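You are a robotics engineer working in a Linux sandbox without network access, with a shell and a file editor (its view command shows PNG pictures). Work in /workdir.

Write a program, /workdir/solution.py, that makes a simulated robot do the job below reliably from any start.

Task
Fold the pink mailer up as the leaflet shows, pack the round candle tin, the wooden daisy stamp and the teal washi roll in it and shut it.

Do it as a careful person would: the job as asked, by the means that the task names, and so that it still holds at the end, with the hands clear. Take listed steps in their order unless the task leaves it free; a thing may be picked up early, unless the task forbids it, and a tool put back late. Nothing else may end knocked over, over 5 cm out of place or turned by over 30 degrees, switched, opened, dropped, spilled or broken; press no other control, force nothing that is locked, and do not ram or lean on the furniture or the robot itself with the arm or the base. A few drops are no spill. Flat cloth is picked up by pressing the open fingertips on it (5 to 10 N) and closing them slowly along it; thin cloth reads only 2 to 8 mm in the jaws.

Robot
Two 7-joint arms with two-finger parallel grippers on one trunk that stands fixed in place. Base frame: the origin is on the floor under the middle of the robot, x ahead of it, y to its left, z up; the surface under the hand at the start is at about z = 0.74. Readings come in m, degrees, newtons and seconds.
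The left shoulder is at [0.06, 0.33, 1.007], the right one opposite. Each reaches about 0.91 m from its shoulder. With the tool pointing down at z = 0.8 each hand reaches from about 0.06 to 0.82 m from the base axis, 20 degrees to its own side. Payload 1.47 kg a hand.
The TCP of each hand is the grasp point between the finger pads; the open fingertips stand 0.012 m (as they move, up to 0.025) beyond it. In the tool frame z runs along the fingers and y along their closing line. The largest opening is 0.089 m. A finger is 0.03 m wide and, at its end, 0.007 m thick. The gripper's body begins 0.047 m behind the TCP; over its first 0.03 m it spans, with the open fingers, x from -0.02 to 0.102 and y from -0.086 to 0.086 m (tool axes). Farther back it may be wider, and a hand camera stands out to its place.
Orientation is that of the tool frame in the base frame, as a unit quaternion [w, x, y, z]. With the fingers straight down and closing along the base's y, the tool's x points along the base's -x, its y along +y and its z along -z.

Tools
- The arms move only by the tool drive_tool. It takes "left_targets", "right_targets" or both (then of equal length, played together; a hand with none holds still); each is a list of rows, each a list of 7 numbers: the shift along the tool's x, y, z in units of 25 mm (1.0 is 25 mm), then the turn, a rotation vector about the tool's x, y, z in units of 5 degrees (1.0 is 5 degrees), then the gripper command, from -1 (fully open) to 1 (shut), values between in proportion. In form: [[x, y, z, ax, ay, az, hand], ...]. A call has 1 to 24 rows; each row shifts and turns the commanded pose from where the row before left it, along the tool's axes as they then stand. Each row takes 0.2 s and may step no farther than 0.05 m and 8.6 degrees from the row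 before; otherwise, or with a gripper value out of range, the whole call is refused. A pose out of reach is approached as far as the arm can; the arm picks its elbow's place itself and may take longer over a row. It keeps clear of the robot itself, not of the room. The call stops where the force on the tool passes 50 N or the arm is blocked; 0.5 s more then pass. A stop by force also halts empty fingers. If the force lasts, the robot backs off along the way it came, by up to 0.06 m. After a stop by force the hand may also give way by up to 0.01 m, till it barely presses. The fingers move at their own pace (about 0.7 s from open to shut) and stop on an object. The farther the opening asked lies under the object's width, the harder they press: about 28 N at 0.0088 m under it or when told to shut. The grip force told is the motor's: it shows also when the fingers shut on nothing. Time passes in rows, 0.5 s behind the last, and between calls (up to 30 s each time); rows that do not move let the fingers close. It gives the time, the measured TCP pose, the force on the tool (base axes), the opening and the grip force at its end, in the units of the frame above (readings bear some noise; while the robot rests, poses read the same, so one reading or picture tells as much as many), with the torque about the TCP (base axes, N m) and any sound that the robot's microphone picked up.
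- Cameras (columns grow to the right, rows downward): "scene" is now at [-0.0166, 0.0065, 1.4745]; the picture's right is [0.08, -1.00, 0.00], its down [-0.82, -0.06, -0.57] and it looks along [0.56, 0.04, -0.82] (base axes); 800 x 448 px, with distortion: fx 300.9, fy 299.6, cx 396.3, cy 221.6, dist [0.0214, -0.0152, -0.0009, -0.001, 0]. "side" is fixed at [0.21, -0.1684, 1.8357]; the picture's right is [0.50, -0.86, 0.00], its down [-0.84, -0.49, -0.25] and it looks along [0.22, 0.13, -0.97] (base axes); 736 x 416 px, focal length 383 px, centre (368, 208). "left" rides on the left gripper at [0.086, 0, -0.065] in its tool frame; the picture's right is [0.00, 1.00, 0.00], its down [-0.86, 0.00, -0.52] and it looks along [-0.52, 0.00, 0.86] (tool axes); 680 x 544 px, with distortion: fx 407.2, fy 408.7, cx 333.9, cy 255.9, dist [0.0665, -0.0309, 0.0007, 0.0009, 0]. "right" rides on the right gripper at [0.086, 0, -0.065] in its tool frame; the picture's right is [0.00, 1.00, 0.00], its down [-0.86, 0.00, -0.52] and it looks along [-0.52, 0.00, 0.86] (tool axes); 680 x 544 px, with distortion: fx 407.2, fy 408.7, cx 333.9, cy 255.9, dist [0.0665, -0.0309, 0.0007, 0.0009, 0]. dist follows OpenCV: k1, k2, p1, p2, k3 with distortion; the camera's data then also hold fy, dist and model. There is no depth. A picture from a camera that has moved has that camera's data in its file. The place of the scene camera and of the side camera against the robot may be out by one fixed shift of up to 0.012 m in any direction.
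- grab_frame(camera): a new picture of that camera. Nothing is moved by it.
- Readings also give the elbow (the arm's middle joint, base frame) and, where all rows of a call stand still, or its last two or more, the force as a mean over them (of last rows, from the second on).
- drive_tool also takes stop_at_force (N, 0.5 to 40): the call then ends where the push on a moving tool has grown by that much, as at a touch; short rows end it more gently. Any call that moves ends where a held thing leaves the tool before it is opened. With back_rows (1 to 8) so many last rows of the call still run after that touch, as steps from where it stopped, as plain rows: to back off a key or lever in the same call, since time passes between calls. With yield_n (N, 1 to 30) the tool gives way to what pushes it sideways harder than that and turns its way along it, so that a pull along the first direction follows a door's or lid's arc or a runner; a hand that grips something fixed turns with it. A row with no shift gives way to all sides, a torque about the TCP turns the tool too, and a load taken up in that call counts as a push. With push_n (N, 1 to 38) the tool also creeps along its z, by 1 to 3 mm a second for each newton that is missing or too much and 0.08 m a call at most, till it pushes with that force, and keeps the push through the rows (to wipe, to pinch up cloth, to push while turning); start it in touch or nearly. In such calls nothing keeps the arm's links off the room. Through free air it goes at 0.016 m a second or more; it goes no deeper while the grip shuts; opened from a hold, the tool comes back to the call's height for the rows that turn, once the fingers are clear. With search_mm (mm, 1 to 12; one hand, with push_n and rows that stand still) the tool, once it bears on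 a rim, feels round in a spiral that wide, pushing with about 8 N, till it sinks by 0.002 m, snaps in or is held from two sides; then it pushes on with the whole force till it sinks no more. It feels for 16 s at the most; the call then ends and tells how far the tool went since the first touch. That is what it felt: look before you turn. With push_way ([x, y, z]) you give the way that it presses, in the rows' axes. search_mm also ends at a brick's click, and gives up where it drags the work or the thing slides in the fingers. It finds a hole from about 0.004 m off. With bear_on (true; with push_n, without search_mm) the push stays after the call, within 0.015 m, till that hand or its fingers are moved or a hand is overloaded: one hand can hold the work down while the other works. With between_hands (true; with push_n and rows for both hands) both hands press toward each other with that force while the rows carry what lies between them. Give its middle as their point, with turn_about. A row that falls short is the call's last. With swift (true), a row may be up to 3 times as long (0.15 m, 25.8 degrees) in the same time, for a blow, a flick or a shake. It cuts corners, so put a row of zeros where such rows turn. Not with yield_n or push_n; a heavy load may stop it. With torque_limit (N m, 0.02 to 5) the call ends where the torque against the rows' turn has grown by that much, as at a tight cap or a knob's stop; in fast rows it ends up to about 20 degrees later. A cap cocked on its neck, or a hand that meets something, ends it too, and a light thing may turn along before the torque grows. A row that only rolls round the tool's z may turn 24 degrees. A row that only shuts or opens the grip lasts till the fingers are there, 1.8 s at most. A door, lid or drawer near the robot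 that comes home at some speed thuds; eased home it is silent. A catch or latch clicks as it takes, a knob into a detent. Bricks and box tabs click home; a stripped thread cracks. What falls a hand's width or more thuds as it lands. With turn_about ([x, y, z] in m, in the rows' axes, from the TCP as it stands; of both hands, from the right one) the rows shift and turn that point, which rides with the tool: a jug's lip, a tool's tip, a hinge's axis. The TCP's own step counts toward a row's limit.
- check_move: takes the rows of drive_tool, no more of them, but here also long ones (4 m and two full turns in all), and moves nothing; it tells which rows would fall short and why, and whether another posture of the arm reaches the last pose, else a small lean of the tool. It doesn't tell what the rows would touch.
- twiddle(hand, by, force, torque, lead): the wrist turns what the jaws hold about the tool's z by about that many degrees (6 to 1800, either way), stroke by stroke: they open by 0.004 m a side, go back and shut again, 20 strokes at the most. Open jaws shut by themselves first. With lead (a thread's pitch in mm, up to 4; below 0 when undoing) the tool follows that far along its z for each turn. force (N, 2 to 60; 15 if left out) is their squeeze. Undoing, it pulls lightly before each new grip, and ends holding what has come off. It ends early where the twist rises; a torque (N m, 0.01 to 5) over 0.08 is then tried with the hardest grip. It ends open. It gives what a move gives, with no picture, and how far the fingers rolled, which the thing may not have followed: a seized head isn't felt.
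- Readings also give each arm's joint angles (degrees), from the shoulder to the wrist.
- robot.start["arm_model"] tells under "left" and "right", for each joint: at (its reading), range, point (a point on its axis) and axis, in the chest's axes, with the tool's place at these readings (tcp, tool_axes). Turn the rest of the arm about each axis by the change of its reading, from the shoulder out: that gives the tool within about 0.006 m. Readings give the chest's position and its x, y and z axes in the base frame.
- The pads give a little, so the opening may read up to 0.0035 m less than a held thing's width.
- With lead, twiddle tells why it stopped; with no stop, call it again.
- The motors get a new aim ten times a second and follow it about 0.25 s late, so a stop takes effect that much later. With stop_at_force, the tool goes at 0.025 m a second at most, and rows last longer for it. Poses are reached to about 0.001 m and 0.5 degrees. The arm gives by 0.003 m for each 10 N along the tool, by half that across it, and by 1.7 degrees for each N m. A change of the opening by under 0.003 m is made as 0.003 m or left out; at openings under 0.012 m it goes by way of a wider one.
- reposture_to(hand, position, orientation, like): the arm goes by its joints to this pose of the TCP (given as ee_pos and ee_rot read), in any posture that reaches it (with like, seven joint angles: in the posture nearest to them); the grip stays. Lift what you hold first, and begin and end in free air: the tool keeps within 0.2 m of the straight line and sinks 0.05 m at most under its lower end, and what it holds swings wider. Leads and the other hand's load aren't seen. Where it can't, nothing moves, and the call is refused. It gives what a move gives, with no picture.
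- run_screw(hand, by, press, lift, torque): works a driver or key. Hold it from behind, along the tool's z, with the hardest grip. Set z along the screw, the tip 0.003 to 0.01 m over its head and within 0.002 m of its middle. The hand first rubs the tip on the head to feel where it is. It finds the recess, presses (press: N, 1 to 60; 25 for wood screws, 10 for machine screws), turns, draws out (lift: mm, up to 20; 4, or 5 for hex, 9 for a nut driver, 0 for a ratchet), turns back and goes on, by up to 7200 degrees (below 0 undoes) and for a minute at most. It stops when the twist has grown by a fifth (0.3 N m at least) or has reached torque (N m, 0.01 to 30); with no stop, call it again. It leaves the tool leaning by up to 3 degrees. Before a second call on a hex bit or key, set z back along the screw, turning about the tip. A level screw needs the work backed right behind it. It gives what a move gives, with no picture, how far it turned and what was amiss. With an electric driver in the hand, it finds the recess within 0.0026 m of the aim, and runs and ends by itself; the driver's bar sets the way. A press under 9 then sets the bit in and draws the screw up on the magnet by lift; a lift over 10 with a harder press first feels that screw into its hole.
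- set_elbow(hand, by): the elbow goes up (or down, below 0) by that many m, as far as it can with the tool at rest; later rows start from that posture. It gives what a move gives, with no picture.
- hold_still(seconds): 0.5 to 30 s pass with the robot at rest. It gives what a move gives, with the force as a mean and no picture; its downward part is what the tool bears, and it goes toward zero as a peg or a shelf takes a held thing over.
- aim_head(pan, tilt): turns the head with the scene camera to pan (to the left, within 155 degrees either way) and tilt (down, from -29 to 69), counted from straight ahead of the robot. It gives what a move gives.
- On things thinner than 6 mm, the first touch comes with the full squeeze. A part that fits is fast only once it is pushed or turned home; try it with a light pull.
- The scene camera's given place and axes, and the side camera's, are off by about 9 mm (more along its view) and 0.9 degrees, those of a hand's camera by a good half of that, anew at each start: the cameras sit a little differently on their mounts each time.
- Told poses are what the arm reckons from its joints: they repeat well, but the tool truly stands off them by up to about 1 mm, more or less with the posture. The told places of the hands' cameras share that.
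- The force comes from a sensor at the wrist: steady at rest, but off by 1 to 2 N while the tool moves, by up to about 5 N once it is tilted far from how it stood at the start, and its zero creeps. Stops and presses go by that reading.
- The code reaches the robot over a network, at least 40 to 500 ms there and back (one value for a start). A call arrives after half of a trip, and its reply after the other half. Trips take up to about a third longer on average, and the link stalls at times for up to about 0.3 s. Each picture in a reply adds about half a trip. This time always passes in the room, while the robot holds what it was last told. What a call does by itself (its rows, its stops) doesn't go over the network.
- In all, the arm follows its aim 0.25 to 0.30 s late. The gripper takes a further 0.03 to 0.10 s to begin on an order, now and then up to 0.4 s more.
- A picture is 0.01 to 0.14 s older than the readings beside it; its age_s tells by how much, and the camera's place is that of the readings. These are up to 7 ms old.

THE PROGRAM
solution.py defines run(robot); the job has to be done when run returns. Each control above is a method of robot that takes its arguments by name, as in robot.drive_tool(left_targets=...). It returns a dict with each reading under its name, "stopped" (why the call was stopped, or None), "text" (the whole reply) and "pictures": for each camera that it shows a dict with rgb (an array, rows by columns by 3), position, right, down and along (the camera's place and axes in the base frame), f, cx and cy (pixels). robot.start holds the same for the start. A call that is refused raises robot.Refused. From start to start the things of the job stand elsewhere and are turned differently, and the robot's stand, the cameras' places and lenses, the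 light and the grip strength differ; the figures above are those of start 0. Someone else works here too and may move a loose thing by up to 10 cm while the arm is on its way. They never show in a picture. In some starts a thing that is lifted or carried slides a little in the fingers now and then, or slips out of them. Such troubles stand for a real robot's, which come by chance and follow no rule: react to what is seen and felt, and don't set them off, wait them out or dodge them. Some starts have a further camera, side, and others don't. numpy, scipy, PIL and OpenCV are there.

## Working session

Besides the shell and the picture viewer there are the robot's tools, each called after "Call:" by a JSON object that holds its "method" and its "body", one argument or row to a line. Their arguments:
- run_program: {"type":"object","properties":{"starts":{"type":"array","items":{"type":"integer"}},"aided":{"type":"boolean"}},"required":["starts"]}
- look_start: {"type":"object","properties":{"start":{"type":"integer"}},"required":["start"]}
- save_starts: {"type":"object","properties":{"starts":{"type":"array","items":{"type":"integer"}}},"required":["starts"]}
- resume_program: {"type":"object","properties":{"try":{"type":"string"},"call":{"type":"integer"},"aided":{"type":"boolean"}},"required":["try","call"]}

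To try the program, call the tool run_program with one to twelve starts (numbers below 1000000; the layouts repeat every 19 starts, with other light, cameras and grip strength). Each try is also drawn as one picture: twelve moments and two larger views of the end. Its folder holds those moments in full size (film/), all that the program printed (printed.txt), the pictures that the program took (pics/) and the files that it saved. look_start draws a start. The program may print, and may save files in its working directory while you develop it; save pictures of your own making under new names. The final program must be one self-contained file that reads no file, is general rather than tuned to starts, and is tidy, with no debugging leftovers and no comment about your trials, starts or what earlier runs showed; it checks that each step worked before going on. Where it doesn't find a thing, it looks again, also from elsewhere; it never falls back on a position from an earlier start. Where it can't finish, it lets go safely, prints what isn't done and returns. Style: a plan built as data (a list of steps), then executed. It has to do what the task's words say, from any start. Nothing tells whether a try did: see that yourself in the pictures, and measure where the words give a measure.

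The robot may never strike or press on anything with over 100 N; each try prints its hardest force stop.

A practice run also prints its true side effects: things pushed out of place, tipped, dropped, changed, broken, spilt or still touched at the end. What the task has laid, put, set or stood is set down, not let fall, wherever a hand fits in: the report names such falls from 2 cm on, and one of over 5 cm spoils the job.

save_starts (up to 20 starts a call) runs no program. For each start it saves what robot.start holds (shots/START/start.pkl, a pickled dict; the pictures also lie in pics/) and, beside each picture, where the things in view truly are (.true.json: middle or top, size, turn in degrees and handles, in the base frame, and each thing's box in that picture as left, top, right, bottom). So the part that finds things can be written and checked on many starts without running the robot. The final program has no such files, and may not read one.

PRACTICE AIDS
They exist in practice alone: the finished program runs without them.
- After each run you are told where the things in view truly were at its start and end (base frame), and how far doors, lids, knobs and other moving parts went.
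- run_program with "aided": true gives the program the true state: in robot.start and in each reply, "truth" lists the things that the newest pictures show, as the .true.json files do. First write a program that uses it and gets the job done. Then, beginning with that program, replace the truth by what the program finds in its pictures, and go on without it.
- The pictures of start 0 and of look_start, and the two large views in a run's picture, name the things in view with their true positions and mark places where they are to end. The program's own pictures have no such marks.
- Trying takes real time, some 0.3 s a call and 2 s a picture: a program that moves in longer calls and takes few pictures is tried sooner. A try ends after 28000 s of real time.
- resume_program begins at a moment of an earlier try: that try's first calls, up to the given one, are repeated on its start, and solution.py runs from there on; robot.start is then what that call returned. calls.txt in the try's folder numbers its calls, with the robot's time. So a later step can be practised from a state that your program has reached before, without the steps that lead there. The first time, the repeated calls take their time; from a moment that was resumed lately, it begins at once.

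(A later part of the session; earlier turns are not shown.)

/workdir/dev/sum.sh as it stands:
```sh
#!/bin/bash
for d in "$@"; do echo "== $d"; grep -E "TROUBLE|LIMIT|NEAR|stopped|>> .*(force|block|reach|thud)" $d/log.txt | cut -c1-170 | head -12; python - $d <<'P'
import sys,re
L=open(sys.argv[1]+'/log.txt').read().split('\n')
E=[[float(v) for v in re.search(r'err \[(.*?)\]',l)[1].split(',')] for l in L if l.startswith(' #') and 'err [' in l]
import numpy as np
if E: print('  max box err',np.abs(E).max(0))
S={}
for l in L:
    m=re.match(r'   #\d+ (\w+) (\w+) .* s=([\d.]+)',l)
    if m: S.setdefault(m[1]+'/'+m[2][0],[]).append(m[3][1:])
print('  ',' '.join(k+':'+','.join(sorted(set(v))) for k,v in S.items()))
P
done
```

Call:
{"method": "run_program", "body": {
  "starts": [5,6,7,8,11],
  "aided": true
}}

```text
start 5: the program ran to its end; ended at 962 s after 504 calls; force stops 0; side effects: none; picture: runs/092_start5/film.png
truly, at the start (base frame, m): pink mailer middle [0.602, 0.093, 0.741], turned -88.0 degrees; round candle tin middle [0.595, -0.205, 0.751], turned -45.0 degrees; pink mailer inside top [0.606, 0.093, 0.743], turned -88.0 degrees; wooden daisy stamp middle [0.576, 0.499, 0.749], turned 112.0 degrees; washi roll middle [0.731, -0.109, 0.748], turned 110.0 degrees; pink mailer left front ear middle [0.513, 0.21, 0.741], turned to -0.0 degrees (shut 90.0, open 0.0); washi roll middle [0.52, 0.41, 0.748], turned 0.0 degrees; pink mailer left inner wall middle [0.595, 0.285, 0.741], turned to 0.0 degrees (shut 90.0, open 0.0); pink mailer left wall top middle [0.596, 0.253, 0.741], turned to 0.0 degrees (shut 90.0, open 0.0); pink mailer left outer wall middle [0.597, 0.221, 0.741], turned to -0.0 degrees (shut 90.0, open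 0.0); pink mailer right front ear middle [0.522, -0.029, 0.741], turned to -0.0 degrees (shut 90.0, open 0.0); pink mailer front wall middle [0.517, 0.09, 0.741], turned to 0.0 degrees (shut 90.0, open 0.0); pink mailer right inner wall middle [0.609, -0.098, 0.741], turned to 0.0 degrees (shut 90.0, open 0.0); pink mailer right wall top middle [0.608, -0.066, 0.741], turned to 0.0 degrees (shut 90.0, open 0.0); pink mailer right outer wall middle [0.606, -0.034, 0.741], turned to -0.0 degrees (shut 90.0, open 0.0); pink mailer left back ear middle [0.682, 0.216, 0.741], turned to 0.0 degrees (shut 90.0, open 0.0)
truly, at the end (base frame, m): pink mailer middle [0.491, -0.001, 0.741], turned -90.0 degrees; round candle tin middle [0.488, 0.048, 0.754], turned -105.0 degrees; pink mailer inside top [0.495, -0.001, 0.743], turned -90.0 degrees; wooden daisy stamp middle [0.487, -0.001, 0.752], turned -180.0 degrees; washi roll middle [0.488, -0.052, 0.751], turned 51.0 degrees; pink mailer left wall top middle [0.491, 0.094, 0.799], turned to 93.6 degrees (shut 90.0, open 0.0); pink mailer right wall top middle [0.492, -0.096, 0.799], turned to 91.9 degrees (shut 90.0, open 0.0); pink mailer left lid wing middle [0.491, 0.086, 0.776], turned to 89.5 degrees (shut 90.0, open 0.0); pink mailer left outer wall middle [0.491, 0.098, 0.771], turned to 89.5 degrees (shut 90.0, open 0.0); pink mailer right lid wing middle [0.492, -0.088, 0.776], turned to 89.1 degrees (shut 90.0, open 0.0); pink mailer right outer wall middle [0.492, -0.099, 0.771], turned to 89.5 degrees (shut 90.0, open 0.0); pink mailer left back ear middle [0.522, 0.094, 0.769], turned to 89.5 degrees (shut 90.0, open 0.0); pink mailer left inner wall middle [0.491, 0.091, 0.771], turned to 85.7 degrees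 (shut 90.0, open 0.0); pink mailer right back ear middle [0.523, -0.096, 0.769], turned to 89.5 degrees (shut 90.0, open 0.0); pink mailer right inner wall middle [0.492, -0.092, 0.771], turned to 87.4 degrees (shut 90.0, open 0.0); pink mailer left front ear middle [0.459, 0.094, 0.77], turned to 89.5 degrees (shut 90.0, open 0.0)
truly, parts that move: pink mailer left front ear turns from 90 (shut) to 0 (open) degrees: -0 at the start, -76.5 to 158.5 on the way, 89.5 at the end; pink mailer left inner wall turns from 90 (shut) to 0 (open) degrees: 0 at the start, 0 to 110.8 on the way, 85.7 at the end; pink mailer left wall top turns from 90 (shut) to 0 (open) degrees: 0 at the start, 0 to 99.5 on the way, 93.6 at the end; pink mailer left outer wall turns from 90 (shut) to 0 (open) degrees: -0 at the start, -0 to 90.4 on the way, 89.5 at the end; pink mailer right front ear turns from 90 (shut) to 0 (open) degrees: -0 at the start, -76.5 to 157.3 on the way, 89.5 at the end; pink mailer front wall turns from 90 (shut) to 0 (open) degrees: 0 at the start, 0 to 160.8 on the way, 89.2 at the end; pink mailer right inner wall turns from 90 (shut) to 0 (open) degrees: 0 at the start, 0 to 110.3 on the way, 87.4 at the end; pink mailer right wall top turns from 90 (shut) to 0 (open) degrees: 0 at the start, 0 to 93.2 on the way, 91.9 at the end
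ALL DONE

start 6: the program ran to its end; ended at 906 s after 492 calls; force stops 0; side effects: none; picture: runs/092_start6/film.png
truly, at the start (base frame, m): pink mailer middle [0.488, 0.072, 0.741], turned -112.0 degrees; round candle tin middle [0.539, -0.207, 0.751], turned 122.0 degrees; pink mailer inside top [0.491, 0.07, 0.743], turned -112.0 degrees; wooden daisy stamp middle [0.504, 0.387, 0.749], turned 174.0 degrees; washi roll middle [0.408, -0.21, 0.748], turned 49.0 degrees; pink mailer left front ear middle [0.454, 0.214, 0.741], turned to -0.0 degrees (shut 90.0, open 0.0); pink mailer left wall top middle [0.548, 0.22, 0.741], turned to 0.0 degrees (shut 90.0, open 0.0); pink mailer left inner wall middle [0.559, 0.249, 0.741], turned to 0.0 degrees (shut 90.0, open 0.0); pink mailer left outer wall middle [0.535, 0.19, 0.741], turned to -0.0 degrees (shut 90.0, open 0.0); washi roll middle [0.42, 0.41, 0.748], turned 0.0 degrees; pink mailer front wall middle [0.409, 0.104, 0.741], turned to 0.0 degrees (shut 90.0, open 0.0); pink mailer left back ear middle [0.611, 0.151, 0.741], turned to 0.0 degrees (shut 90.0, open 0.0); pink mailer right inner wall middle [0.416, -0.106, 0.741], turned to 0.0 degrees (shut 90.0, open 0.0); pink mailer right wall top middle [0.428, -0.076, 0.741], turned to 0.0 degrees (shut 90.0, open 0.0); pink mailer back wall middle [0.567, 0.04, 0.741], turned to -0.0 degrees (shut 90.0, open 0.0); pink mailer right outer wall middle [0.44, -0.046, 0.741], turned to -0.0 degrees (shut 90.0, open 0.0)
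truly, at the end (base frame, m): pink mailer middle [0.492, -0.038, 0.741], turned -88.0 degrees; round candle tin middle [0.487, 0.012, 0.754], turned 95.0 degrees; pink mailer inside top [0.496, -0.037, 0.743], turned -88.0 degrees; wooden daisy stamp middle [0.488, -0.038, 0.752], turned -178.0 degrees; washi roll middle [0.489, -0.09, 0.751], turned 21.0 degrees; pink mailer right wall top middle [0.495, -0.133, 0.799], turned to 91.5 degrees (shut 90.0, open 0.0); pink mailer left wall top middle [0.489, 0.058, 0.799], turned to 93.8 degrees (shut 90.0, open 0.0); pink mailer right lid wing middle [0.495, -0.125, 0.776], turned to 89.6 degrees (shut 90.0, open 0.0); pink mailer right outer wall middle [0.495, -0.136, 0.771], turned to 89.5 degrees (shut 90.0, open 0.0); pink mailer left lid wing middle [0.49, 0.05, 0.776], turned to 89.3 degrees (shut 90.0, open 0.0); pink mailer left outer wall middle [0.489, 0.061, 0.771], turned to 89.5 degrees (shut 90.0, open 0.0); pink mailer left back ear middle [0.52, 0.058, 0.769], turned to 89.5 degrees (shut 90.0, open 0.0); pink mailer right inner wall middle [0.494, -0.129, 0.771], turned to 87.8 degrees (shut 90.0, open 0.0); pink mailer right back ear middle [0.526, -0.132, 0.769], turned to 89.5 degrees (shut 90.0, open 0.0); pink mailer left inner wall middle [0.49, 0.054, 0.771], turned to 85.5 degrees (shut 90.0, open 0.0); pink mailer right front ear middle [0.463, -0.133, 0.769], turned to 89.5 degrees (shut 90.0, open 0.0)
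truly, parts that move: pink mailer left front ear turns from 90 (shut) to 0 (open) degrees: -0 at the start, -74.5 to 160.2 on the way, 89.5 at the end; pink mailer left wall top turns from 90 (shut) to 0 (open) degrees: 0 at the start, 0 to 98.9 on the way, 93.8 at the end; pink mailer left inner wall turns from 90 (shut) to 0 (open) degrees: 0 at the start, 0 to 108 on the way, 85.5 at the end; pink mailer left outer wall turns from 90 (shut) to 0 (open) degrees: -0 at the start, -0 to 90.4 on the way, 89.5 at the end; pink mailer front wall turns from 90 (shut) to 0 (open) degrees: 0 at the start, 0 to 160.1 on the way, 89.3 at the end; pink mailer left back ear turns from 90 (shut) to 0 (open) degrees: 0 at the start, -66.1 to 160.2 on the way, 89.5 at the end; pink mailer right inner wall turns from 90 (shut) to 0 (open) degrees: 0 at the start, 0 to 110 on the way, 87.8 at the end; pink mailer right wall top turns from 90 (shut) to 0 (open) degrees: 0 at the start, 0 to 93.2 on the way, 91.5 at the end
ALL DONE

start 7: the program ran to its end; ended at 1028 s after 498 calls; force stops 0; side effects: none; picture: runs/092_start7/film.png
truly, at the start (base frame, m): pink mailer middle [0.521, 0.107, 0.741], turned -76.0 degrees; round candle tin middle [0.402, -0.104, 0.751], turned 179.0 degrees; pink mailer inside top [0.525, 0.108, 0.743], turned -76.0 degrees; wooden daisy stamp middle [0.516, 0.398, 0.749], turned -150.0 degrees; washi roll middle [0.453, -0.27, 0.748], turned 137.0 degrees; pink mailer left inner wall middle [0.473, 0.292, 0.741], turned to 0.0 degrees (shut 90.0, open 0.0); pink mailer left wall top middle [0.481, 0.262, 0.741], turned to 0.0 degrees (shut 90.0, open 0.0); pink mailer left outer wall middle [0.489, 0.23,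 0.741], turned to -0.0 degrees (shut 90.0, open 0.0); washi roll middle [0.42, 0.36, 0.748], turned 0.0 degrees; pink mailer left front ear middle [0.41, 0.202, 0.741], turned to -0.0 degrees (shut 90.0, open 0.0); pink mailer left back ear middle [0.573, 0.244, 0.741], turned to 0.0 degrees (shut 90.0, open 0.0); pink mailer front wall middle [0.438, 0.085, 0.741], turned to 0.0 degrees (shut 90.0, open 0.0); pink mailer left lid wing middle [0.659, 0.254, 0.741], turned to 0.0 degrees (shut 90.0, open 0.0); pink mailer back wall middle [0.604, 0.128, 0.741], turned to -0.0 degrees (shut 90.0, open 0.0); pink mailer right front ear middle [0.47, -0.03, 0.741], turned to -0.0 degrees (shut 90.0, open 0.0); pink mailer lid middle [0.685, 0.149, 0.741], turned to -0.0 degrees (shut 90.0, open 0.0)
truly, at the end (base frame, m): pink mailer middle [0.502, -0.009, 0.741], turned -90.0 degrees; round candle tin middle [0.498, 0.039, 0.754], turned 150.0 degrees; pink mailer inside top [0.506, -0.009, 0.743], turned -90.0 degrees; wooden daisy stamp middle [0.497, -0.008, 0.752], turned 180.0 degrees; washi roll middle [0.499, -0.063, 0.751], turned 107.0 degrees; pink mailer right wall top middle [0.501, -0.104, 0.799], turned to 93.0 degrees (shut 90.0, open 0.0); pink mailer left wall top middle [0.502, 0.086, 0.799], turned to 93.1 degrees (shut 90.0, open 0.0); pink mailer right lid wing middle [0.502, -0.096, 0.776], turned to 90.0 degrees (shut 90.0, open 0.0); pink mailer right outer wall middle [0.501, -0.107, 0.771], turned to 89.5 degrees (shut 90.0, open 0.0); pink mailer left lid wing middle [0.502, 0.078, 0.776], turned to 90.5 degrees (shut 90.0, open 0.0); pink mailer left outer wall middle [0.502, 0.09, 0.771], turned to 89.5 degrees (shut 90.0, open 0.0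); pink mailer right back ear middle [0.532, -0.104, 0.769], turned to 89.5 degrees (shut 90.0, open 0.0); pink mailer right inner wall middle [0.501, -0.1, 0.771], turned to 86.3 degrees (shut 90.0, open 0.0); pink mailer left back ear middle [0.533, 0.086, 0.769], turned to 89.5 degrees (shut 90.0, open 0.0); pink mailer left inner wall middle [0.502, 0.082, 0.771], turned to 86.2 degrees (shut 90.0, open 0.0); pink mailer right front ear middle [0.469, -0.104, 0.77], turned to 89.5 degrees (shut 90.0, open 0.0)
truly, parts that move: pink mailer left inner wall turns from 90 (shut) to 0 (open) degrees: 0 at the start, -0.2 to 108.7 on the way, 86.2 at the end; pink mailer left wall top turns from 90 (shut) to 0 (open) degrees: 0 at the start, 0 to 98.2 on the way, 93.1 at the end; pink mailer left outer wall turns from 90 (shut) to 0 (open) degrees: -0 at the start, -0 to 90.4 on the way, 89.5 at the end; pink mailer left front ear turns from 90 (shut) to 0 (open) degrees: -0 at the start, -75.8 to 165.8 on the way, 89.5 at the end; pink mailer left back ear turns from 90 (shut) to 0 (open) degrees: 0 at the start, -65 to 162.2 on the way, 89.5 at the end; pink mailer front wall turns from 90 (shut) to 0 (open) degrees: 0 at the start, 0 to 160.5 on the way, 89.2 at the end; pink mailer left lid wing turns from 90 (shut) to 0 (open) degrees: 0 at the start, 0 to 172 on the way, 90.5 at the end; pink mailer back wall turns from 90 (shut) to 0 (open) degrees: -0 at the start, -0 to 156.8 on the way, 91.2 at the end
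ALL DONE

start 8: the program ran to its end; ended at 865 s after 491 calls; force stops 0; side effects: none; picture: runs/092_start8/film.png
truly, at the start (base frame, m): pink mailer middle [0.456, 0.072, 0.741], turned -81.0 degrees; round candle tin middle [0.681, -0.19, 0.751], turned 37.0 degrees; pink mailer inside top [0.46, 0.073, 0.743], turned -81.0 degrees; wooden daisy stamp middle [0.564, 0.392, 0.749], turned -173.0 degrees; washi roll middle [0.378, -0.184, 0.748], turned 163.0 degrees; pink mailer right inner wall middle [0.487, -0.117, 0.741], turned to 0.0 degrees (shut 90.0, open 0.0); pink mailer right wall top middle [0.482, -0.085, 0.741], turned to 0.0 degrees (shut 90.0, open 0.0); pink mailer right front ear middle [0.393, -0.06, 0.741], turned to -0.0 degrees (shut 90.0, open 0.0); pink mailer right outer wall middle [0.477, -0.054, 0.741], turned to -0.0 degrees (shut 90.0, open 0.0); pink mailer left outer wall middle [0.435, 0.198, 0.741], turned to -0.0 degrees (shut 90.0, open 0.0); pink mailer left wall top middle [0.43, 0.23, 0.741], turned to 0.0 degrees (shut 90.0, open 0.0); pink mailer left inner wall middle [0.425, 0.261, 0.741], turned to 0.0 degrees (shut 90.0, open 0.0); pink mailer left back ear middle [0.52, 0.204, 0.741], turned to 0.0 degrees (shut 90.0, open 0.0); pink mailer right back ear middle [0.559, -0.032, 0.741], turned to 0.0 degrees (shut 90.0, open 0.0); pink mailer left front ear middle [0.353, 0.177, 0.741], turned to -0.0 degrees (shut 90.0, open 0.0); pink mailer back wall middle [0.541, 0.086, 0.741], turned to -0.0 degrees (shut 90.0, open 0.0)
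truly, at the end (base frame, m): pink mailer middle [0.498, 0.001, 0.741], turned -89.0 degrees; round candle tin middle [0.495, 0.051, 0.754], turned 22.0 degrees; pink mailer inside top [0.502, 0.001, 0.743], turned -89.0 degrees; wooden daisy stamp middle [0.495, 0.0, 0.752], turned -180.0 degrees; washi roll middle [0.497, -0.05, 0.751], turned 106.0 degrees; pink mailer right wall top middle [0.5, -0.094, 0.799], turned to 90.5 degrees (shut 90.0, open 0.0); pink mailer left wall top middle [0.497, 0.096, 0.799], turned to 91.9 degrees (shut 90.0, open 0.0); pink mailer right lid wing middle [0.5, -0.086, 0.776], turned to 89.1 degrees (shut 90.0, open 0.0); pink mailer right outer wall middle [0.5, -0.098, 0.771], turned to 89.5 degrees (shut 90.0, open 0.0); pink mailer left lid wing middle [0.498, 0.088, 0.776], turned to 88.9 degrees (shut 90.0, open 0.0); pink mailer left outer wall middle [0.497, 0.099, 0.771], turned to 89.5 degrees (shut 90.0, open 0.0); pink mailer right inner wall middle [0.5, -0.09, 0.771], turned to 88.7 degrees (shut 90.0, open 0.0); pink mailer right back ear middle [0.531, -0.094, 0.769], turned to 89.5 degrees (shut 90.0, open 0.0); pink mailer left back ear middle [0.528, 0.097, 0.769], turned to 89.5 degrees (shut 90.0, open 0.0); pink mailer left inner wall middle [0.497, 0.092, 0.771], turned to 87.4 degrees (shut 90.0, open 0.0); pink mailer right front ear middle [0.468, -0.095, 0.77], turned to 89.5 degrees (shut 90.0, open 0.0)
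truly, parts that move: pink mailer right inner wall turns from 90 (shut) to 0 (open) degrees: 0 at the start, 0 to 109.8 on the way, 88.7 at the end; pink mailer right wall top turns from 90 (shut) to 0 (open) degrees: 0 at the start, 0 to 91.1 on the way, 90.5 at the end; pink mailer right front ear turns from 90 (shut) to 0 (open) degrees: -0 at the start, -76.7 to 157.1 on the way, 89.5 at the end; pink mailer right outer wall turns from 90 (shut) to 0 (open) degrees: -0 at the start, -0 to 90.4 on the way, 89.5 at the end; pink mailer left outer wall turns from 90 (shut) to 0 (open) degrees: -0 at the start, -0 to 90.4 on the way, 89.5 at the end; pink mailer left wall top turns from 90 (shut) to 0 (open) degrees: 0 at the start, 0 to 99.2 on the way, 91.9 at the end; pink mailer left inner wall turns from 90 (shut) to 0 (open) degrees: 0 at the start, 0 to 107.8 on the way, 87.4 at the end; pink mailer left back ear turns from 90 (shut) to 0 (open) degrees: 0 at the start, -66.1 to 161.6 on the way, 89.5 at the end
ALL DONE

start 11: the program ran to its end; ended at 936 s after 514 calls; force stops 0; side effects: none; picture: runs/092_start11/film.png
truly, at the start (base frame, m): pink mailer middle [0.483, -0.113, 0.741], turned -77.0 degrees; round candle tin middle [0.626, -0.289, 0.751], turned 100.0 degrees; pink mailer inside top [0.486, -0.112, 0.743], turned -77.0 degrees; wooden daisy stamp middle [0.54, 0.377, 0.749], turned 7.0 degrees; washi roll middle [0.392, -0.318, 0.748], turned -69.0 degrees; pink mailer right front ear middle [0.427, -0.248, 0.741], turned to -0.0 degrees (shut 90.0, open 0.0); pink mailer left wall top middle [0.447, 0.043, 0.741], turned to 0.0 degrees (shut 90.0, open 0.0); pink mailer left inner wall middle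 [0.44, 0.074, 0.741], turned to 0.0 degrees (shut 90.0, open 0.0); pink mailer left outer wall middle [0.454, 0.011, 0.741], turned to -0.0 degrees (shut 90.0, open 0.0); pink mailer right inner wall middle [0.525, -0.3, 0.741], turned to 0.0 degrees (shut 90.0, open 0.0); pink mailer right wall top middle [0.518, -0.269, 0.741], turned to 0.0 degrees (shut 90.0, open 0.0); pink mailer right outer wall middle [0.511, -0.237, 0.741], turned to -0.0 degrees (shut 90.0, open 0.0); pink mailer left back ear middle [0.538, 0.023, 0.741], turned to 0.0 degrees (shut 90.0, open 0.0); pink mailer left front ear middle [0.374, -0.015, 0.741], turned to -0.0 degrees (shut 90.0, open 0.0); pink mailer front wall middle [0.399, -0.132, 0.741], turned to 0.0 degrees (shut 90.0, open 0.0); pink mailer left lid wing middle [0.625, 0.03, 0.741], turned to 0.0 degrees (shut 90.0, open 0.0)
truly, at the end (base frame, m): pink mailer middle [0.492, -0.073, 0.741], turned -91.0 degrees; round candle tin middle [0.491, -0.023, 0.754], turned 84.0 degrees; pink mailer inside top [0.496, -0.073, 0.743], turned -91.0 degrees; washi roll middle [0.488, -0.125, 0.751], turned -113.0 degrees; pink mailer right wall top middle [0.491, -0.168, 0.799], turned to 93.6 degrees (shut 90.0, open 0.0); pink mailer left wall top middle [0.494, 0.022, 0.8], turned to 90.4 degrees (shut 90.0, open 0.0); pink mailer right lid wing middle [0.491, -0.161, 0.776], turned to 89.0 degrees (shut 90.0, open 0.0); pink mailer right outer wall middle [0.491, -0.172, 0.771], turned to 89.5 degrees (shut 90.0, open 0.0); pink mailer left lid wing middle [0.494, 0.014, 0.776], turned to 89.2 degrees (shut 90.0, open 0.0); pink mailer left outer wall middle [0.494, 0.025, 0.771], turned to 89.5 degrees (shut 90.0, open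 0.0); pink mailer right back ear middle [0.522, -0.169, 0.769], turned to 89.5 degrees (shut 90.0, open 0.0); pink mailer right inner wall middle [0.491, -0.165, 0.771], turned to 85.7 degrees (shut 90.0, open 0.0); pink mailer left inner wall middle [0.494, 0.018, 0.771], turned to 88.9 degrees (shut 90.0, open 0.0); pink mailer left back ear middle [0.525, 0.021, 0.769], turned to 89.5 degrees (shut 90.0, open 0.0); pink mailer left front ear middle [0.462, 0.022, 0.769], turned to 89.5 degrees (shut 90.0, open 0.0); pink mailer right front ear middle [0.459, -0.168, 0.769], turned to 89.5 degrees (shut 90.0, open 0.0)
truly, parts that move: pink mailer right front ear turns from 90 (shut) to 0 (open) degrees: -0 at the start, -76.4 to 158.8 on the way, 89.5 at the end; pink mailer left wall top turns from 90 (shut) to 0 (open) degrees: 0 at the start, 0 to 99.5 on the way, 90.4 at the end; pink mailer left inner wall turns from 90 (shut) to 0 (open) degrees: 0 at the start, 0 to 108.1 on the way, 88.9 at the end; pink mailer left outer wall turns from 90 (shut) to 0 (open) degrees: -0 at the start, -0 to 90.4 on the way, 89.5 at the end; pink mailer right inner wall turns from 90 (shut) to 0 (open) degrees: 0 at the start, 0 to 110 on the way, 85.7 at the end; pink mailer right wall top turns from 90 (shut) to 0 (open) degrees: 0 at the start, 0 to 94.9 on the way, 93.6 at the end; pink mailer right outer wall turns from 90 (shut) to 0 (open) degrees: -0 at the start, -0 to 90.4 on the way, 89.5 at the end; pink mailer left back ear turns from 90 (shut) to 0 (open) degrees: 0 at the start, -65.4 to 162.5 on the way, 89.5 at the end
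slide the blank to the table's edge: the fingers did not close on the round candle tin
   (call 22 )
slide the blank to the table's edge: not so yet
pack the wooden daisy stamp: it slipped from the fingers
   (call 437 )
pack the wooden daisy stamp: not so yet
ALL DONE
```

```bash
cd /workdir; cp -r src old/src4; dev/sum.sh runs/092_start*; grep -A14 "18 pack the wooden" runs/092_start11/log.txt | cut -c1-150 | head -30; grep -h -i -E "fell|fall|slip|moved" runs/092_start11/printed.txt | cut -c1-300
```

```text
== runs/092_start11
   TROUBLE at 22
   TROUBLE at 437
  max box err [1.9 1.9 1.2]
   tin/s:.62,.64 roll/s:.57,.58 stamp/s:.88,.93 tin/r:.52,.54,.79,.80 roll/r:.35,.83,.84 tin/l:.50,.51 stamp/l:.06,.07,.62,.63,.86 stamp/r:.07,.08,.89 roll/l:.78,.81
== runs/092_start5
  max box err [1.4 1.9 0.6]
   tin/s:.67 roll/s:.42 stamp/s:.85 tin/r:.56,.57,.69,.77,.78 roll/r:.35,.83,.84,.86 tin/l:.57,.59 stamp/l:.64,.85,.86 stamp/r:.85,.86 roll/l:.77,.80
== runs/092_start6
  max box err [1.5 2.7 1.1]
   tin/s:.67 roll/s:.59 stamp/s:.90 tin/r:.52,.57,.64,.79,.80 roll/r:.31,.32,.82,.83 tin/l:.53,.55 stamp/l:.66,.87 stamp/r:.89,.90 roll/l:.76,.78
== runs/092_start7
  max box err [1.5 2.1 0.7]
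   tin/s:.63 roll/s:.57 stamp/s:.93 tin/r:.60,.64,.80 roll/r:.28,.29,.83,.84 tin/l:.55,.56 stamp/l:.65,.85 stamp/r:.88,.89 roll/l:.78,.81
== runs/092_start8
  max box err [1.7 1.8 0.7]
   tin/s:.59 roll/s:.59 stamp/s:.91 tin/r:.46,.51,.79 roll/r:.32,.80,.83 tin/l:.54,.56 stamp/l:.60,.80,.81 stamp/r:.90 roll/l:.80,.83
#428 18 pack the wooden daisy stamp
   #430 stamp left [541, 378, 740] s=0.63 ('err', [1, 1, 0], -1)
 #436 [491, -72, -91] err [-1.2, 1.0, -1.0]  
   LEFT 437 row 5 (left hand): th
   TROUBLE at 437
 #443 [491, -72, -91] err [-0.8, 0.7, -0.9]  
   #443 stamp left [488, -36, 740] s=0.07 ('err', [35, -146, 0], -10)
   #443 stamp left [489, -22, 743] s=0.06 ('err', [36, -132, 3], 1)
   #443 stamp right [483, -9, 740] s=0.07 ('err', [30, -119, 0], -85)
   #443 stamp right [484, -12, 743] s=0.08 ('err', [31, -122, 3], -77)
#443 18 pack the wooden daisy stamp
   #445 stamp left [426, 318, 740] s=0.07 ('err', [-27, 208, 0], 40)
   #447 stamp scene [455, 112, 740] s=0.88 ('err', [2, 2, 0], 1)
   #451 stamp left [454, 110, 740] s=0.62 ('err', [1, 0, 0], 0)
 #457 [491, -72, -91] err [-1.4, 1.0, -1.0]  
 #468 [492, -72, -91] err [-0.2, 1.5, -0.5]  
   #468 stamp left [490, -74, 740] s=0.86 ('err', [1, -2, -3], 0)
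   #468 stamp left [490, -71, 743] s=0.86 ('err', [1, 1, 0], 1)
   #468 stamp right [490, -69, 740] s=0.89 ('err', [1, 3, -3], -1)
   #468 stamp right [491, -72, 743] s=0.89 ('err', [2, 0, 0], -1)
#468 19 pack the teal washi roll
   #470 roll right [391, -380, 740] s=0.84 ('err', [0, 1, 0], '')
 #476 [492, -72, -91] err [-0.4, 1.5, -0.4]  
 #487 [492, -72, -91] err [-0.1, 1.4, -0.5]  
   #487 roll left [488, -127, 740] s=0.78 ('err', [0, -3, -3], '')
pack the wooden daisy stamp: it slipped from the fingers
```

Call:
{"method": "run_program", "body": {
  "starts": [12,13,14,15,16],
  "aided": true
}}

```text
start 12: the program ran to its end; ended at 1015 s after 514 calls; force stops 0; side effects: none; picture: runs/093_start12/film.png
truly, at the start (base frame, m): pink mailer middle [0.524, 0.017, 0.741], turned -133.0 degrees; round candle tin middle [0.505, -0.231, 0.751], turned 132.0 degrees; pink mailer inside top [0.527, 0.015, 0.743], turned -133.0 degrees; wooden daisy stamp middle [0.542, 0.431, 0.749], turned 28.0 degrees; washi roll middle [0.613, -0.27, 0.748], turned -155.0 degrees; pink mailer right lid wing middle [0.575, -0.178, 0.741], turned to 0.0 degrees (shut 90.0, open 0.0); pink mailer tuck flap middle [0.707, -0.152, 0.741], turned to -0.0 degrees (shut 90.0, open 0.0); pink mailer lid middle [0.648, -0.098, 0.741], turned to -0.0 degrees (shut 90.0, open 0.0); pink mailer right back ear middle [0.504, -0.128, 0.741], turned to 0.0 degrees (shut 90.0, open 0.0); pink mailer back wall middle [0.587, -0.041, 0.741], turned to -0.0 degrees (shut 90.0, open 0.0); pink mailer front wall middle [0.461, 0.075, 0.741], turned to 0.0 degrees (shut 90.0, open 0.0); pink mailer left front ear middle [0.543, 0.162, 0.741], turned to -0.0 degrees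 (shut 90.0, open 0.0); pink mailer right outer wall middle [0.437, -0.076, 0.741], turned to -0.0 degrees (shut 90.0, open 0.0); pink mailer right wall top middle [0.415, -0.1, 0.741], turned to 0.0 degrees (shut 90.0, open 0.0); pink mailer right inner wall middle [0.394, -0.124, 0.741], turned to 0.0 degrees (shut 90.0, open 0.0); pink mailer left lid wing middle [0.722, -0.019, 0.741], turned to 0.0 degrees (shut 90.0, open 0.0)
truly, at the end (base frame, m): pink mailer middle [0.496, 0.015, 0.741], turned -92.0 degrees; round candle tin middle [0.495, 0.066, 0.754], turned 114.0 degrees; pink mailer inside top [0.5, 0.015, 0.743], turned -92.0 degrees; wooden daisy stamp middle [0.493, 0.015, 0.752], turned -3.0 degrees; washi roll middle [0.491, -0.036, 0.751], turned 163.0 degrees; pink mailer right wall top middle [0.492, -0.08, 0.799], turned to 92.9 degrees (shut 90.0, open 0.0); pink mailer left wall top middle [0.5, 0.11, 0.8], turned to 90.0 degrees (shut 90.0, open 0.0); pink mailer right lid wing middle [0.492, -0.072, 0.776], turned to 90.0 degrees (shut 90.0, open 0.0); pink mailer right outer wall middle [0.492, -0.083, 0.771], turned to 89.5 degrees (shut 90.0, open 0.0); pink mailer left lid wing middle [0.5, 0.102, 0.776], turned to 90.0 degrees (shut 90.0, open 0.0); pink mailer left outer wall middle [0.5, 0.114, 0.771], turned to 89.5 degrees (shut 90.0, open 0.0); pink mailer right back ear middle [0.523, -0.081, 0.769], turned to 89.5 degrees (shut 90.0, open 0.0); pink mailer right inner wall middle [0.492, -0.076, 0.771], turned to 86.4 degrees (shut 90.0, open 0.0); pink mailer left inner wall middle [0.5, 0.107, 0.771], turned to 89.3 degrees (shut 90.0, open 0.0); pink mailer left back ear middle [0.531, 0.109, 0.769], turned to 89.5 degrees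 (shut 90.0, open 0.0); pink mailer left front ear middle [0.468, 0.112, 0.77], turned to 89.5 degrees (shut 90.0, open 0.0)
truly, parts that move: pink mailer right lid wing turns from 90 (shut) to 0 (open) degrees: 0 at the start, 0 to 172 on the way, 90 at the end; pink mailer tuck flap turns from 90 (shut) to 0 (open) degrees: -0 at the start, -0 to 108.1 on the way, 88.4 at the end; pink mailer lid turns from 90 (shut) to 0 (open) degrees: -0 at the start, -66 to 91.1 on the way, 91.1 at the end; pink mailer right back ear turns from 90 (shut) to 0 (open) degrees: 0 at the start, -64.8 to 159.3 on the way, 89.5 at the end; pink mailer back wall turns from 90 (shut) to 0 (open) degrees: -0 at the start, -0 to 156.7 on the way, 91.2 at the end; pink mailer front wall turns from 90 (shut) to 0 (open) degrees: 0 at the start, 0 to 160.7 on the way, 89.2 at the end; pink mailer left front ear turns from 90 (shut) to 0 (open) degrees: -0 at the start, -76.2 to 158 on the way, 89.5 at the end; pink mailer right outer wall turns from 90 (shut) to 0 (open) degrees: -0 at the start, -0 to 90.4 on the way, 89.5 at the end
pack the teal washi roll: the fingers did not close on the teal washi roll
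   (call 460 )
pack the teal washi roll: not so yet
ALL DONE

start 13: the program ran to its end; ended at 852 s after 466 calls; force stops 0; side effects: none; picture: runs/093_start13/film.png
truly, at the start (base frame, m): pink mailer middle [0.463, -0.062, 0.741], turned -90.0 degrees; round candle tin middle [0.562, -0.467, 0.751], turned 81.0 degrees; pink mailer inside top [0.467, -0.062, 0.743], turned -90.0 degrees; wooden daisy stamp middle [0.63, 0.256, 0.749], turned 46.0 degrees; washi roll middle [0.709, -0.289, 0.748], turned 30.0 degrees; pink mailer left inner wall middle [0.465, 0.13, 0.741], turned to 0.0 degrees (shut 90.0, open 0.0); pink mailer left wall top middle [0.464, 0.098, 0.741], turned to 0.0 degrees (shut 90.0, open 0.0); pink mailer left outer wall middle [0.464, 0.066, 0.741], turned to -0.0 degrees (shut 90.0, open 0.0); pink mailer left front ear middle [0.38, 0.059, 0.741], turned to -0.0 degrees (shut 90.0, open 0.0); pink mailer left back ear middle [0.548, 0.058, 0.741], turned to 0.0 degrees (shut 90.0, open 0.0); washi roll middle [0.47, 0.26, 0.748], turned 0.0 degrees; pink mailer front wall middle [0.378, -0.061, 0.741], turned to -0.0 degrees (shut 90.0, open 0.0); pink mailer left lid wing middle [0.634, 0.045, 0.741], turned to 0.0 degrees (shut 90.0, open 0.0); pink mailer back wall middle [0.549, -0.062, 0.741], turned to -0.0 degrees (shut 90.0, open 0.0); pink mailer lid middle [0.633, -0.063, 0.741], turned to -0.0 degrees (shut 90.0, open 0.0); pink mailer right front ear middle [0.378, -0.181, 0.741], turned to -0.0 degrees (shut 90.0, open 0.0)
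truly, at the end (base frame, m): pink mailer middle [0.491, -0.073, 0.741], turned -91.0 degrees; round candle tin middle [0.487, -0.022, 0.754], turned 21.0 degrees; pink mailer inside top [0.495, -0.073, 0.743], turned -91.0 degrees; wooden daisy stamp middle [0.487, -0.075, 0.752], turned -1.0 degrees; washi roll middle [0.486, -0.126, 0.751], turned 15.0 degrees; pink mailer left wall top middle [0.492, 0.022, 0.799], turned to 91.5 degrees (shut 90.0, open 0.0); pink mailer right wall top middle [0.49, -0.168, 0.799], turned to 93.9 degrees (shut 90.0, open 0.0); pink mailer left lid wing middle [0.492, 0.014, 0.776], turned to 89.2 degrees (shut 90.0, open 0.0); pink mailer left outer wall middle [0.492, 0.025, 0.771], turned to 89.5 degrees (shut 90.0, open 0.0); pink mailer right lid wing middle [0.49, -0.161, 0.776], turned to 89.1 degrees (shut 90.0, open 0.0); pink mailer right outer wall middle [0.49, -0.172, 0.771], turned to 89.5 degrees (shut 90.0, open 0.0); pink mailer left inner wall middle [0.492, 0.018, 0.771], turned to 87.8 degrees (shut 90.0, open 0.0); pink mailer left back ear middle [0.523, 0.022, 0.769], turned to 89.5 degrees (shut 90.0, open 0.0); pink mailer right back ear middle [0.521, -0.169, 0.769], turned to 89.5 degrees (shut 90.0, open 0.0); pink mailer right inner wall middle [0.49, -0.165, 0.771], turned to 85.4 degrees (shut 90.0, open 0.0); pink mailer left front ear middle [0.46, 0.022, 0.77], turned to 89.5 degrees (shut 90.0, open 0.0)
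truly, parts that move: pink mailer left inner wall turns from 90 (shut) to 0 (open) degrees: 0 at the start, 0 to 109.6 on the way, 87.8 at the end; pink mailer left wall top turns from 90 (shut) to 0 (open) degrees: 0 at the start, 0 to 98.3 on the way, 91.5 at the end; pink mailer left outer wall turns from 90 (shut) to 0 (open) degrees: -0 at the start, -0 to 90.4 on the way, 89.5 at the end; pink mailer left front ear turns from 90 (shut) to 0 (open) degrees: -0 at the start, -76.4 to 161.6 on the way, 89.5 at the end; pink mailer left back ear turns from 90 (shut) to 0 (open) degrees: 0 at the start, -64.9 to 160.9 on the way, 89.5 at the end; pink mailer front wall turns from 90 (shut) to 0 (open) degrees: -0 at the start, -0 to 160.7 on the way, 89.2 at the end; pink mailer left lid wing turns from 90 (shut) to 0 (open) degrees: 0 at the start, 0 to 172 on the way, 89.2 at the end; pink mailer back wall turns from 90 (shut) to 0 (open) degrees: -0 at the start, -0 to 156.7 on the way, 91.2 at the end
   LIMIT right [-21, -29, 20, 127, 10, 81, 176]
ALL DONE

start 14: the program ran to its end; ended at 900 s after 511 calls; force stops 0; side effects: none; picture: runs/093_start14/film.png
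truly, at the start (base frame, m): pink mailer middle [0.481, -0.044, 0.741], turned -124.0 degrees; round candle tin middle [0.475, -0.315, 0.751], turned -46.0 degrees; pink mailer inside top [0.485, -0.047, 0.743], turned -124.0 degrees; wooden daisy stamp middle [0.417, 0.154, 0.749], turned 101.0 degrees; washi roll middle [0.583, -0.313, 0.748], turned -174.0 degrees; pink mailer left front ear middle [0.478, 0.102, 0.741], turned to -0.0 degrees (shut 90.0, open 0.0); pink mailer left outer wall middle [0.552, 0.062, 0.741], turned to -0.0 degrees (shut 90.0, open 0.0); pink mailer front wall middle [0.411, 0.003, 0.741], turned to 0.0 degrees (shut 90.0, open 0.0); pink mailer left wall top middle [0.57, 0.089, 0.741], turned to 0.0 degrees (shut 90.0, open 0.0); pink mailer left inner wall middle [0.588, 0.115, 0.741], turned to 0.0 degrees (shut 90.0, open 0.0); pink mailer right inner wall middle [0.375, -0.204, 0.741], turned to 0.0 degrees (shut 90.0, open 0.0); washi roll middle [0.42, 0.31, 0.748], turned 0.0 degrees; pink mailer right back ear middle [0.485, -0.191, 0.741], turned to 0.0 degrees (shut 90.0, open 0.0); pink mailer right wall top middle [0.393, -0.177, 0.741], turned to 0.0 degrees (shut 90.0, open 0.0); pink mailer right lid wing middle [0.563, -0.229, 0.741], turned to 0.0 degrees (shut 90.0, open 0.0); pink mailer right outer wall middle [0.411, -0.15, 0.741], turned to -0.0 degrees (shut 90.0, open 0.0)
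truly, at the end (base frame, m): pink mailer middle [0.491, -0.071, 0.741], turned -90.0 degrees; round candle tin middle [0.488, -0.022, 0.754], turned -95.0 degrees; pink mailer inside top [0.495, -0.071, 0.743], turned -90.0 degrees; wooden daisy stamp middle [0.487, -0.073, 0.752], turned 179.0 degrees; washi roll middle [0.486, -0.123, 0.751], turned 170.0 degrees; pink mailer right wall top middle [0.49, -0.166, 0.8], turned to 89.0 degrees (shut 90.0, open 0.0); pink mailer left wall top middle [0.491, 0.024, 0.799], turned to 93.6 degrees (shut 90.0, open 0.0); pink mailer left lid wing middle [0.492, 0.016, 0.776], turned to 89.3 degrees (shut 90.0, open 0.0); pink mailer right lid wing middle [0.49, -0.158, 0.776], turned to 89.1 degrees (shut 90.0, open 0.0); pink mailer left outer wall middle [0.491, 0.027, 0.771], turned to 89.5 degrees (shut 90.0, open 0.0); pink mailer right outer wall middle [0.49, -0.17, 0.771], turned to 89.5 degrees (shut 90.0, open 0.0); pink mailer right back ear middle [0.521, -0.167, 0.769], turned to 89.5 degrees (shut 90.0, open 0.0); pink mailer left back ear middle [0.522, 0.024, 0.769], turned to 89.5 degrees (shut 90.0, open 0.0); pink mailer right inner wall middle [0.49, -0.163, 0.771], turned to 90.3 degrees (shut 90.0, open 0.0); pink mailer left inner wall middle [0.491, 0.02, 0.771], turned to 85.7 degrees (shut 90.0, open 0.0); pink mailer left front ear middle [0.459, 0.024, 0.769], turned to 89.5 degrees (shut 90.0, open 0.0)
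truly, parts that move: pink mailer left front ear turns from 90 (shut) to 0 (open) degrees: -0 at the start, -75.6 to 164.8 on the way, 89.5 at the end; pink mailer left outer wall turns from 90 (shut) to 0 (open) degrees: -0 at the start, -0 to 90.4 on the way, 89.5 at the end; pink mailer front wall turns from 90 (shut) to 0 (open) degrees: 0 at the start, 0 to 160.4 on the way, 89.3 at the end; pink mailer left wall top turns from 90 (shut) to 0 (open) degrees: 0 at the start, 0 to 99.4 on the way, 93.6 at the end; pink mailer left inner wall turns from 90 (shut) to 0 (open) degrees: 0 at the start, 0 to 109.3 on the way, 85.7 at the end; pink mailer right inner wall turns from 90 (shut) to 0 (open) degrees: 0 at the start, 0 to 109.6 on the way, 90.3 at the end; pink mailer right back ear turns from 90 (shut) to 0 (open) degrees: 0 at the start, -64.4 to 157.3 on the way, 89.5 at the end; pink mailer right wall top turns from 90 (shut) to 0 (open) degrees: 0 at the start, 0 to 92.4 on the way, 89 at the end
ALL DONE

start 15: the program ran to its end; ended at 896 s after 499 calls; force stops 0; side effects: none; picture: runs/093_start15/film.png
truly, at the start (base frame, m): pink mailer middle [0.546, 0.126, 0.741], turned -87.0 degrees; round candle tin middle [0.84, -0.039, 0.751], turned 75.0 degrees; pink mailer inside top [0.55, 0.126, 0.743], turned -87.0 degrees; wooden daisy stamp middle [0.56, 0.546, 0.749], turned 143.0 degrees; washi roll middle [0.562, -0.23, 0.748], turned -161.0 degrees; pink mailer left front ear middle [0.455, 0.24, 0.741], turned to -0.0 degrees (shut 90.0, open 0.0); pink mailer right front ear middle [0.469, 0.001, 0.741], turned to -0.0 degrees (shut 90.0, open 0.0); pink mailer front wall middle [0.461, 0.121, 0.741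], turned to -0.0 degrees (shut 90.0, open 0.0); pink mailer left outer wall middle [0.538, 0.253, 0.741], turned to -0.0 degrees (shut 90.0, open 0.0); pink mailer left wall top middle [0.536, 0.285, 0.741], turned to 0.0 degrees (shut 90.0, open 0.0); pink mailer left inner wall middle [0.534, 0.317, 0.741], turned to 0.0 degrees (shut 90.0, open 0.0); pink mailer right inner wall middle [0.558, -0.065, 0.741], turned to 0.0 degrees (shut 90.0, open 0.0); pink mailer right wall top middle [0.556, -0.034, 0.741], turned to 0.0 degrees (shut 90.0, open 0.0); pink mailer right outer wall middle [0.554, -0.001, 0.741], turned to -0.0 degrees (shut 90.0, open 0.0); pink mailer left back ear middle [0.623, 0.251, 0.741], turned to 0.0 degrees (shut 90.0, open 0.0); washi roll middle [0.57, 0.41, 0.748], turned 0.0 degrees
truly, at the end (base frame, m): pink mailer middle [0.534, -0.002, 0.741], turned -92.0 degrees; round candle tin middle [0.532, 0.048, 0.754], turned 13.0 degrees; pink mailer inside top [0.538, -0.002, 0.743], turned -92.0 degrees; wooden daisy stamp middle [0.53, 0.0, 0.752], turned 178.0 degrees; washi roll middle [0.529, -0.053, 0.751], turned 138.0 degrees; pink mailer right wall top middle [0.531, -0.097, 0.8], turned to 89.3 degrees (shut 90.0, open 0.0); pink mailer left wall top middle [0.536, 0.094, 0.799], turned to 92.9 degrees (shut 90.0, open 0.0); pink mailer right lid wing middle [0.532, -0.089, 0.776], turned to 88.9 degrees (shut 90.0, open 0.0); pink mailer right outer wall middle [0.531, -0.1, 0.771], turned to 89.5 degrees (shut 90.0, open 0.0); pink mailer right back ear middle [0.562, -0.097, 0.769], turned to 89.5 degrees (shut 90.0, open 0.0); pink mailer left lid wing middle [0.536, 0.086, 0.776], turned to 89.0 degrees (shut 90.0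, open 0.0); pink mailer left outer wall middle [0.536, 0.097, 0.771], turned to 89.5 degrees (shut 90.0, open 0.0); pink mailer right inner wall middle [0.531, -0.093, 0.771], turned to 89.9 degrees (shut 90.0, open 0.0); pink mailer left inner wall middle [0.536, 0.09, 0.771], turned to 86.4 degrees (shut 90.0, open 0.0); pink mailer left back ear middle [0.567, 0.093, 0.769], turned to 89.5 degrees (shut 90.0, open 0.0); pink mailer right front ear middle [0.499, -0.096, 0.77], turned to 89.5 degrees (shut 90.0, open 0.0)
truly, parts that move: pink mailer left front ear turns from 90 (shut) to 0 (open) degrees: -0 at the start, -71.2 to 157.9 on the way, 89.5 at the end; pink mailer right front ear turns from 90 (shut) to 0 (open) degrees: -0 at the start, -71.2 to 158.3 on the way, 89.5 at the end; pink mailer front wall turns from 90 (shut) to 0 (open) degrees: -0 at the start, -0 to 159.2 on the way, 89.2 at the end; pink mailer left outer wall turns from 90 (shut) to 0 (open) degrees: -0 at the start, -0 to 90.4 on the way, 89.5 at the end; pink mailer left wall top turns from 90 (shut) to 0 (open) degrees: 0 at the start, 0 to 98.9 on the way, 92.9 at the end; pink mailer left inner wall turns from 90 (shut) to 0 (open) degrees: 0 at the start, 0 to 107.3 on the way, 86.4 at the end; pink mailer right inner wall turns from 90 (shut) to 0 (open) degrees: 0 at the start, 0 to 104.5 on the way, 89.9 at the end; pink mailer right wall top turns from 90 (shut) to 0 (open) degrees: 0 at the start, 0 to 89.5 on the way, 89.3 at the end
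ALL DONE

start 16: the program ran to its end; ended at 929 s after 529 calls; force stops 0; side effects: none; picture: runs/093_start16/film.png
truly, at the start (base frame, m): pink mailer middle [0.554, 0.228, 0.741], turned 167.0 degrees; round candle tin middle [0.346, -0.069, 0.751], turned -93.0 degrees; pink mailer inside top [0.553, 0.224, 0.743], turned 167.0 degrees; wooden daisy stamp middle [0.499, 0.418, 0.749], turned 177.0 degrees; washi roll middle [0.433, -0.118, 0.748], turned -134.0 degrees; pink mailer right front ear middle [0.456, 0.336, 0.741], turned to -0.0 degrees (shut 90.0, open 0.0); pink mailer right wall top middle [0.398, 0.263, 0.741], turned to 0.0 degrees (shut 90.0, open 0.0); pink mailer right inner wall middle [0.367, 0.27, 0.741], turned to 0.0 degrees (shut 90.0, open 0.0); pink mailer right outer wall middle [0.43, 0.256, 0.741], turned to -0.0 degrees (shut 90.0, open 0.0); washi roll middle [0.42, 0.46, 0.748], turned 0.0 degrees; pink mailer tuck flap middle [0.499, -0.016, 0.741], turned to -0.0 degrees (shut 90.0, open 0.0); pink mailer right lid wing middle [0.411, 0.086, 0.741], turned to 0.0 degrees (shut 90.0, open 0.0); pink mailer front wall middle [0.573, 0.311, 0.741], turned to 0.0 degrees (shut 90.0, open 0.0); pink mailer right back ear middle [0.419, 0.172, 0.741], turned to 0.0 degrees (shut 90.0, open 0.0); pink mailer lid middle [0.517, 0.063, 0.741], turned to -0.0 degrees (shut 90.0, open 0.0); pink mailer back wall middle [0.535, 0.145, 0.741], turned to -0.0 degrees (shut 90.0, open 0.0)
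truly, at the end (base frame, m): pink mailer middle [0.496, 0.01, 0.741], turned -92.0 degrees; round candle tin middle [0.495, 0.059, 0.754], turned -156.0 degrees; pink mailer inside top [0.5, 0.01, 0.743], turned -92.0 degrees; wooden daisy stamp middle [0.492, 0.011, 0.752], turned 177.0 degrees; washi roll middle [0.491, -0.041, 0.751], turned -153.0 degrees; pink mailer left wall top middle [0.5, 0.105, 0.799], turned to 93.6 degrees (shut 90.0, open 0.0); pink mailer right wall top middle [0.492, -0.085, 0.799], turned to 93.6 degrees (shut 90.0, open 0.0); pink mailer left lid wing middle [0.5, 0.097, 0.776], turned to 89.0 degrees (shut 90.0, open 0.0); pink mailer left outer wall middle [0.5, 0.109, 0.771], turned to 89.5 degrees (shut 90.0, open 0.0); pink mailer right lid wing middle [0.493, -0.077, 0.776], turned to 88.9 degrees (shut 90.0, open 0.0); pink mailer right outer wall middle [0.492, -0.088, 0.771], turned to 89.5 degrees (shut 90.0, open 0.0); pink mailer left inner wall middle [0.5, 0.101, 0.771], turned to 85.7 degrees (shut 90.0, open 0.0); pink mailer right back ear middle [0.523, -0.086, 0.769], turned to 89.5 degrees (shut 90.0, open 0.0); pink mailer left back ear middle [0.531, 0.104, 0.769], turned to 89.5 degrees (shut 90.0, open 0.0); pink mailer right inner wall middle [0.493, -0.081, 0.771], turned to 85.7 degrees (shut 90.0, open 0.0); pink mailer left front ear middle [0.468, 0.106, 0.769], turned to 89.5 degrees (shut 90.0, open 0.0)
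truly, parts that move: pink mailer right front ear turns from 90 (shut) to 0 (open) degrees: -0 at the start, -74.7 to 157.9 on the way, 89.5 at the end; pink mailer right wall top turns from 90 (shut) to 0 (open) degrees: 0 at the start, 0 to 94.9 on the way, 93.6 at the end; pink mailer right inner wall turns from 90 (shut) to 0 (open) degrees: 0 at the start, 0 to 110 on the way, 85.7 at the end; pink mailer right outer wall turns from 90 (shut) to 0 (open) degrees: -0 at the start, -0 to 90.4 on the way, 89.5 at the end; pink mailer tuck flap turns from 90 (shut) to 0 (open) degrees: -0 at the start, -0 to 108.2 on the way, 88.2 at the end; pink mailer right lid wing turns from 90 (shut) to 0 (open) degrees: 0 at the start, 0 to 172 on the way, 88.9 at the end; pink mailer front wall turns from 90 (shut) to 0 (open) degrees: 0 at the start, 0 to 160.2 on the way, 89.3 at the end; pink mailer right back ear turns from 90 (shut) to 0 (open) degrees: 0 at the start, -64.7 to 156.4 on the way, 89.5 at the end
pack the round candle tin: it slipped from the fingers
   (call 437 )
pack the round candle tin: not so yet
ALL DONE
```

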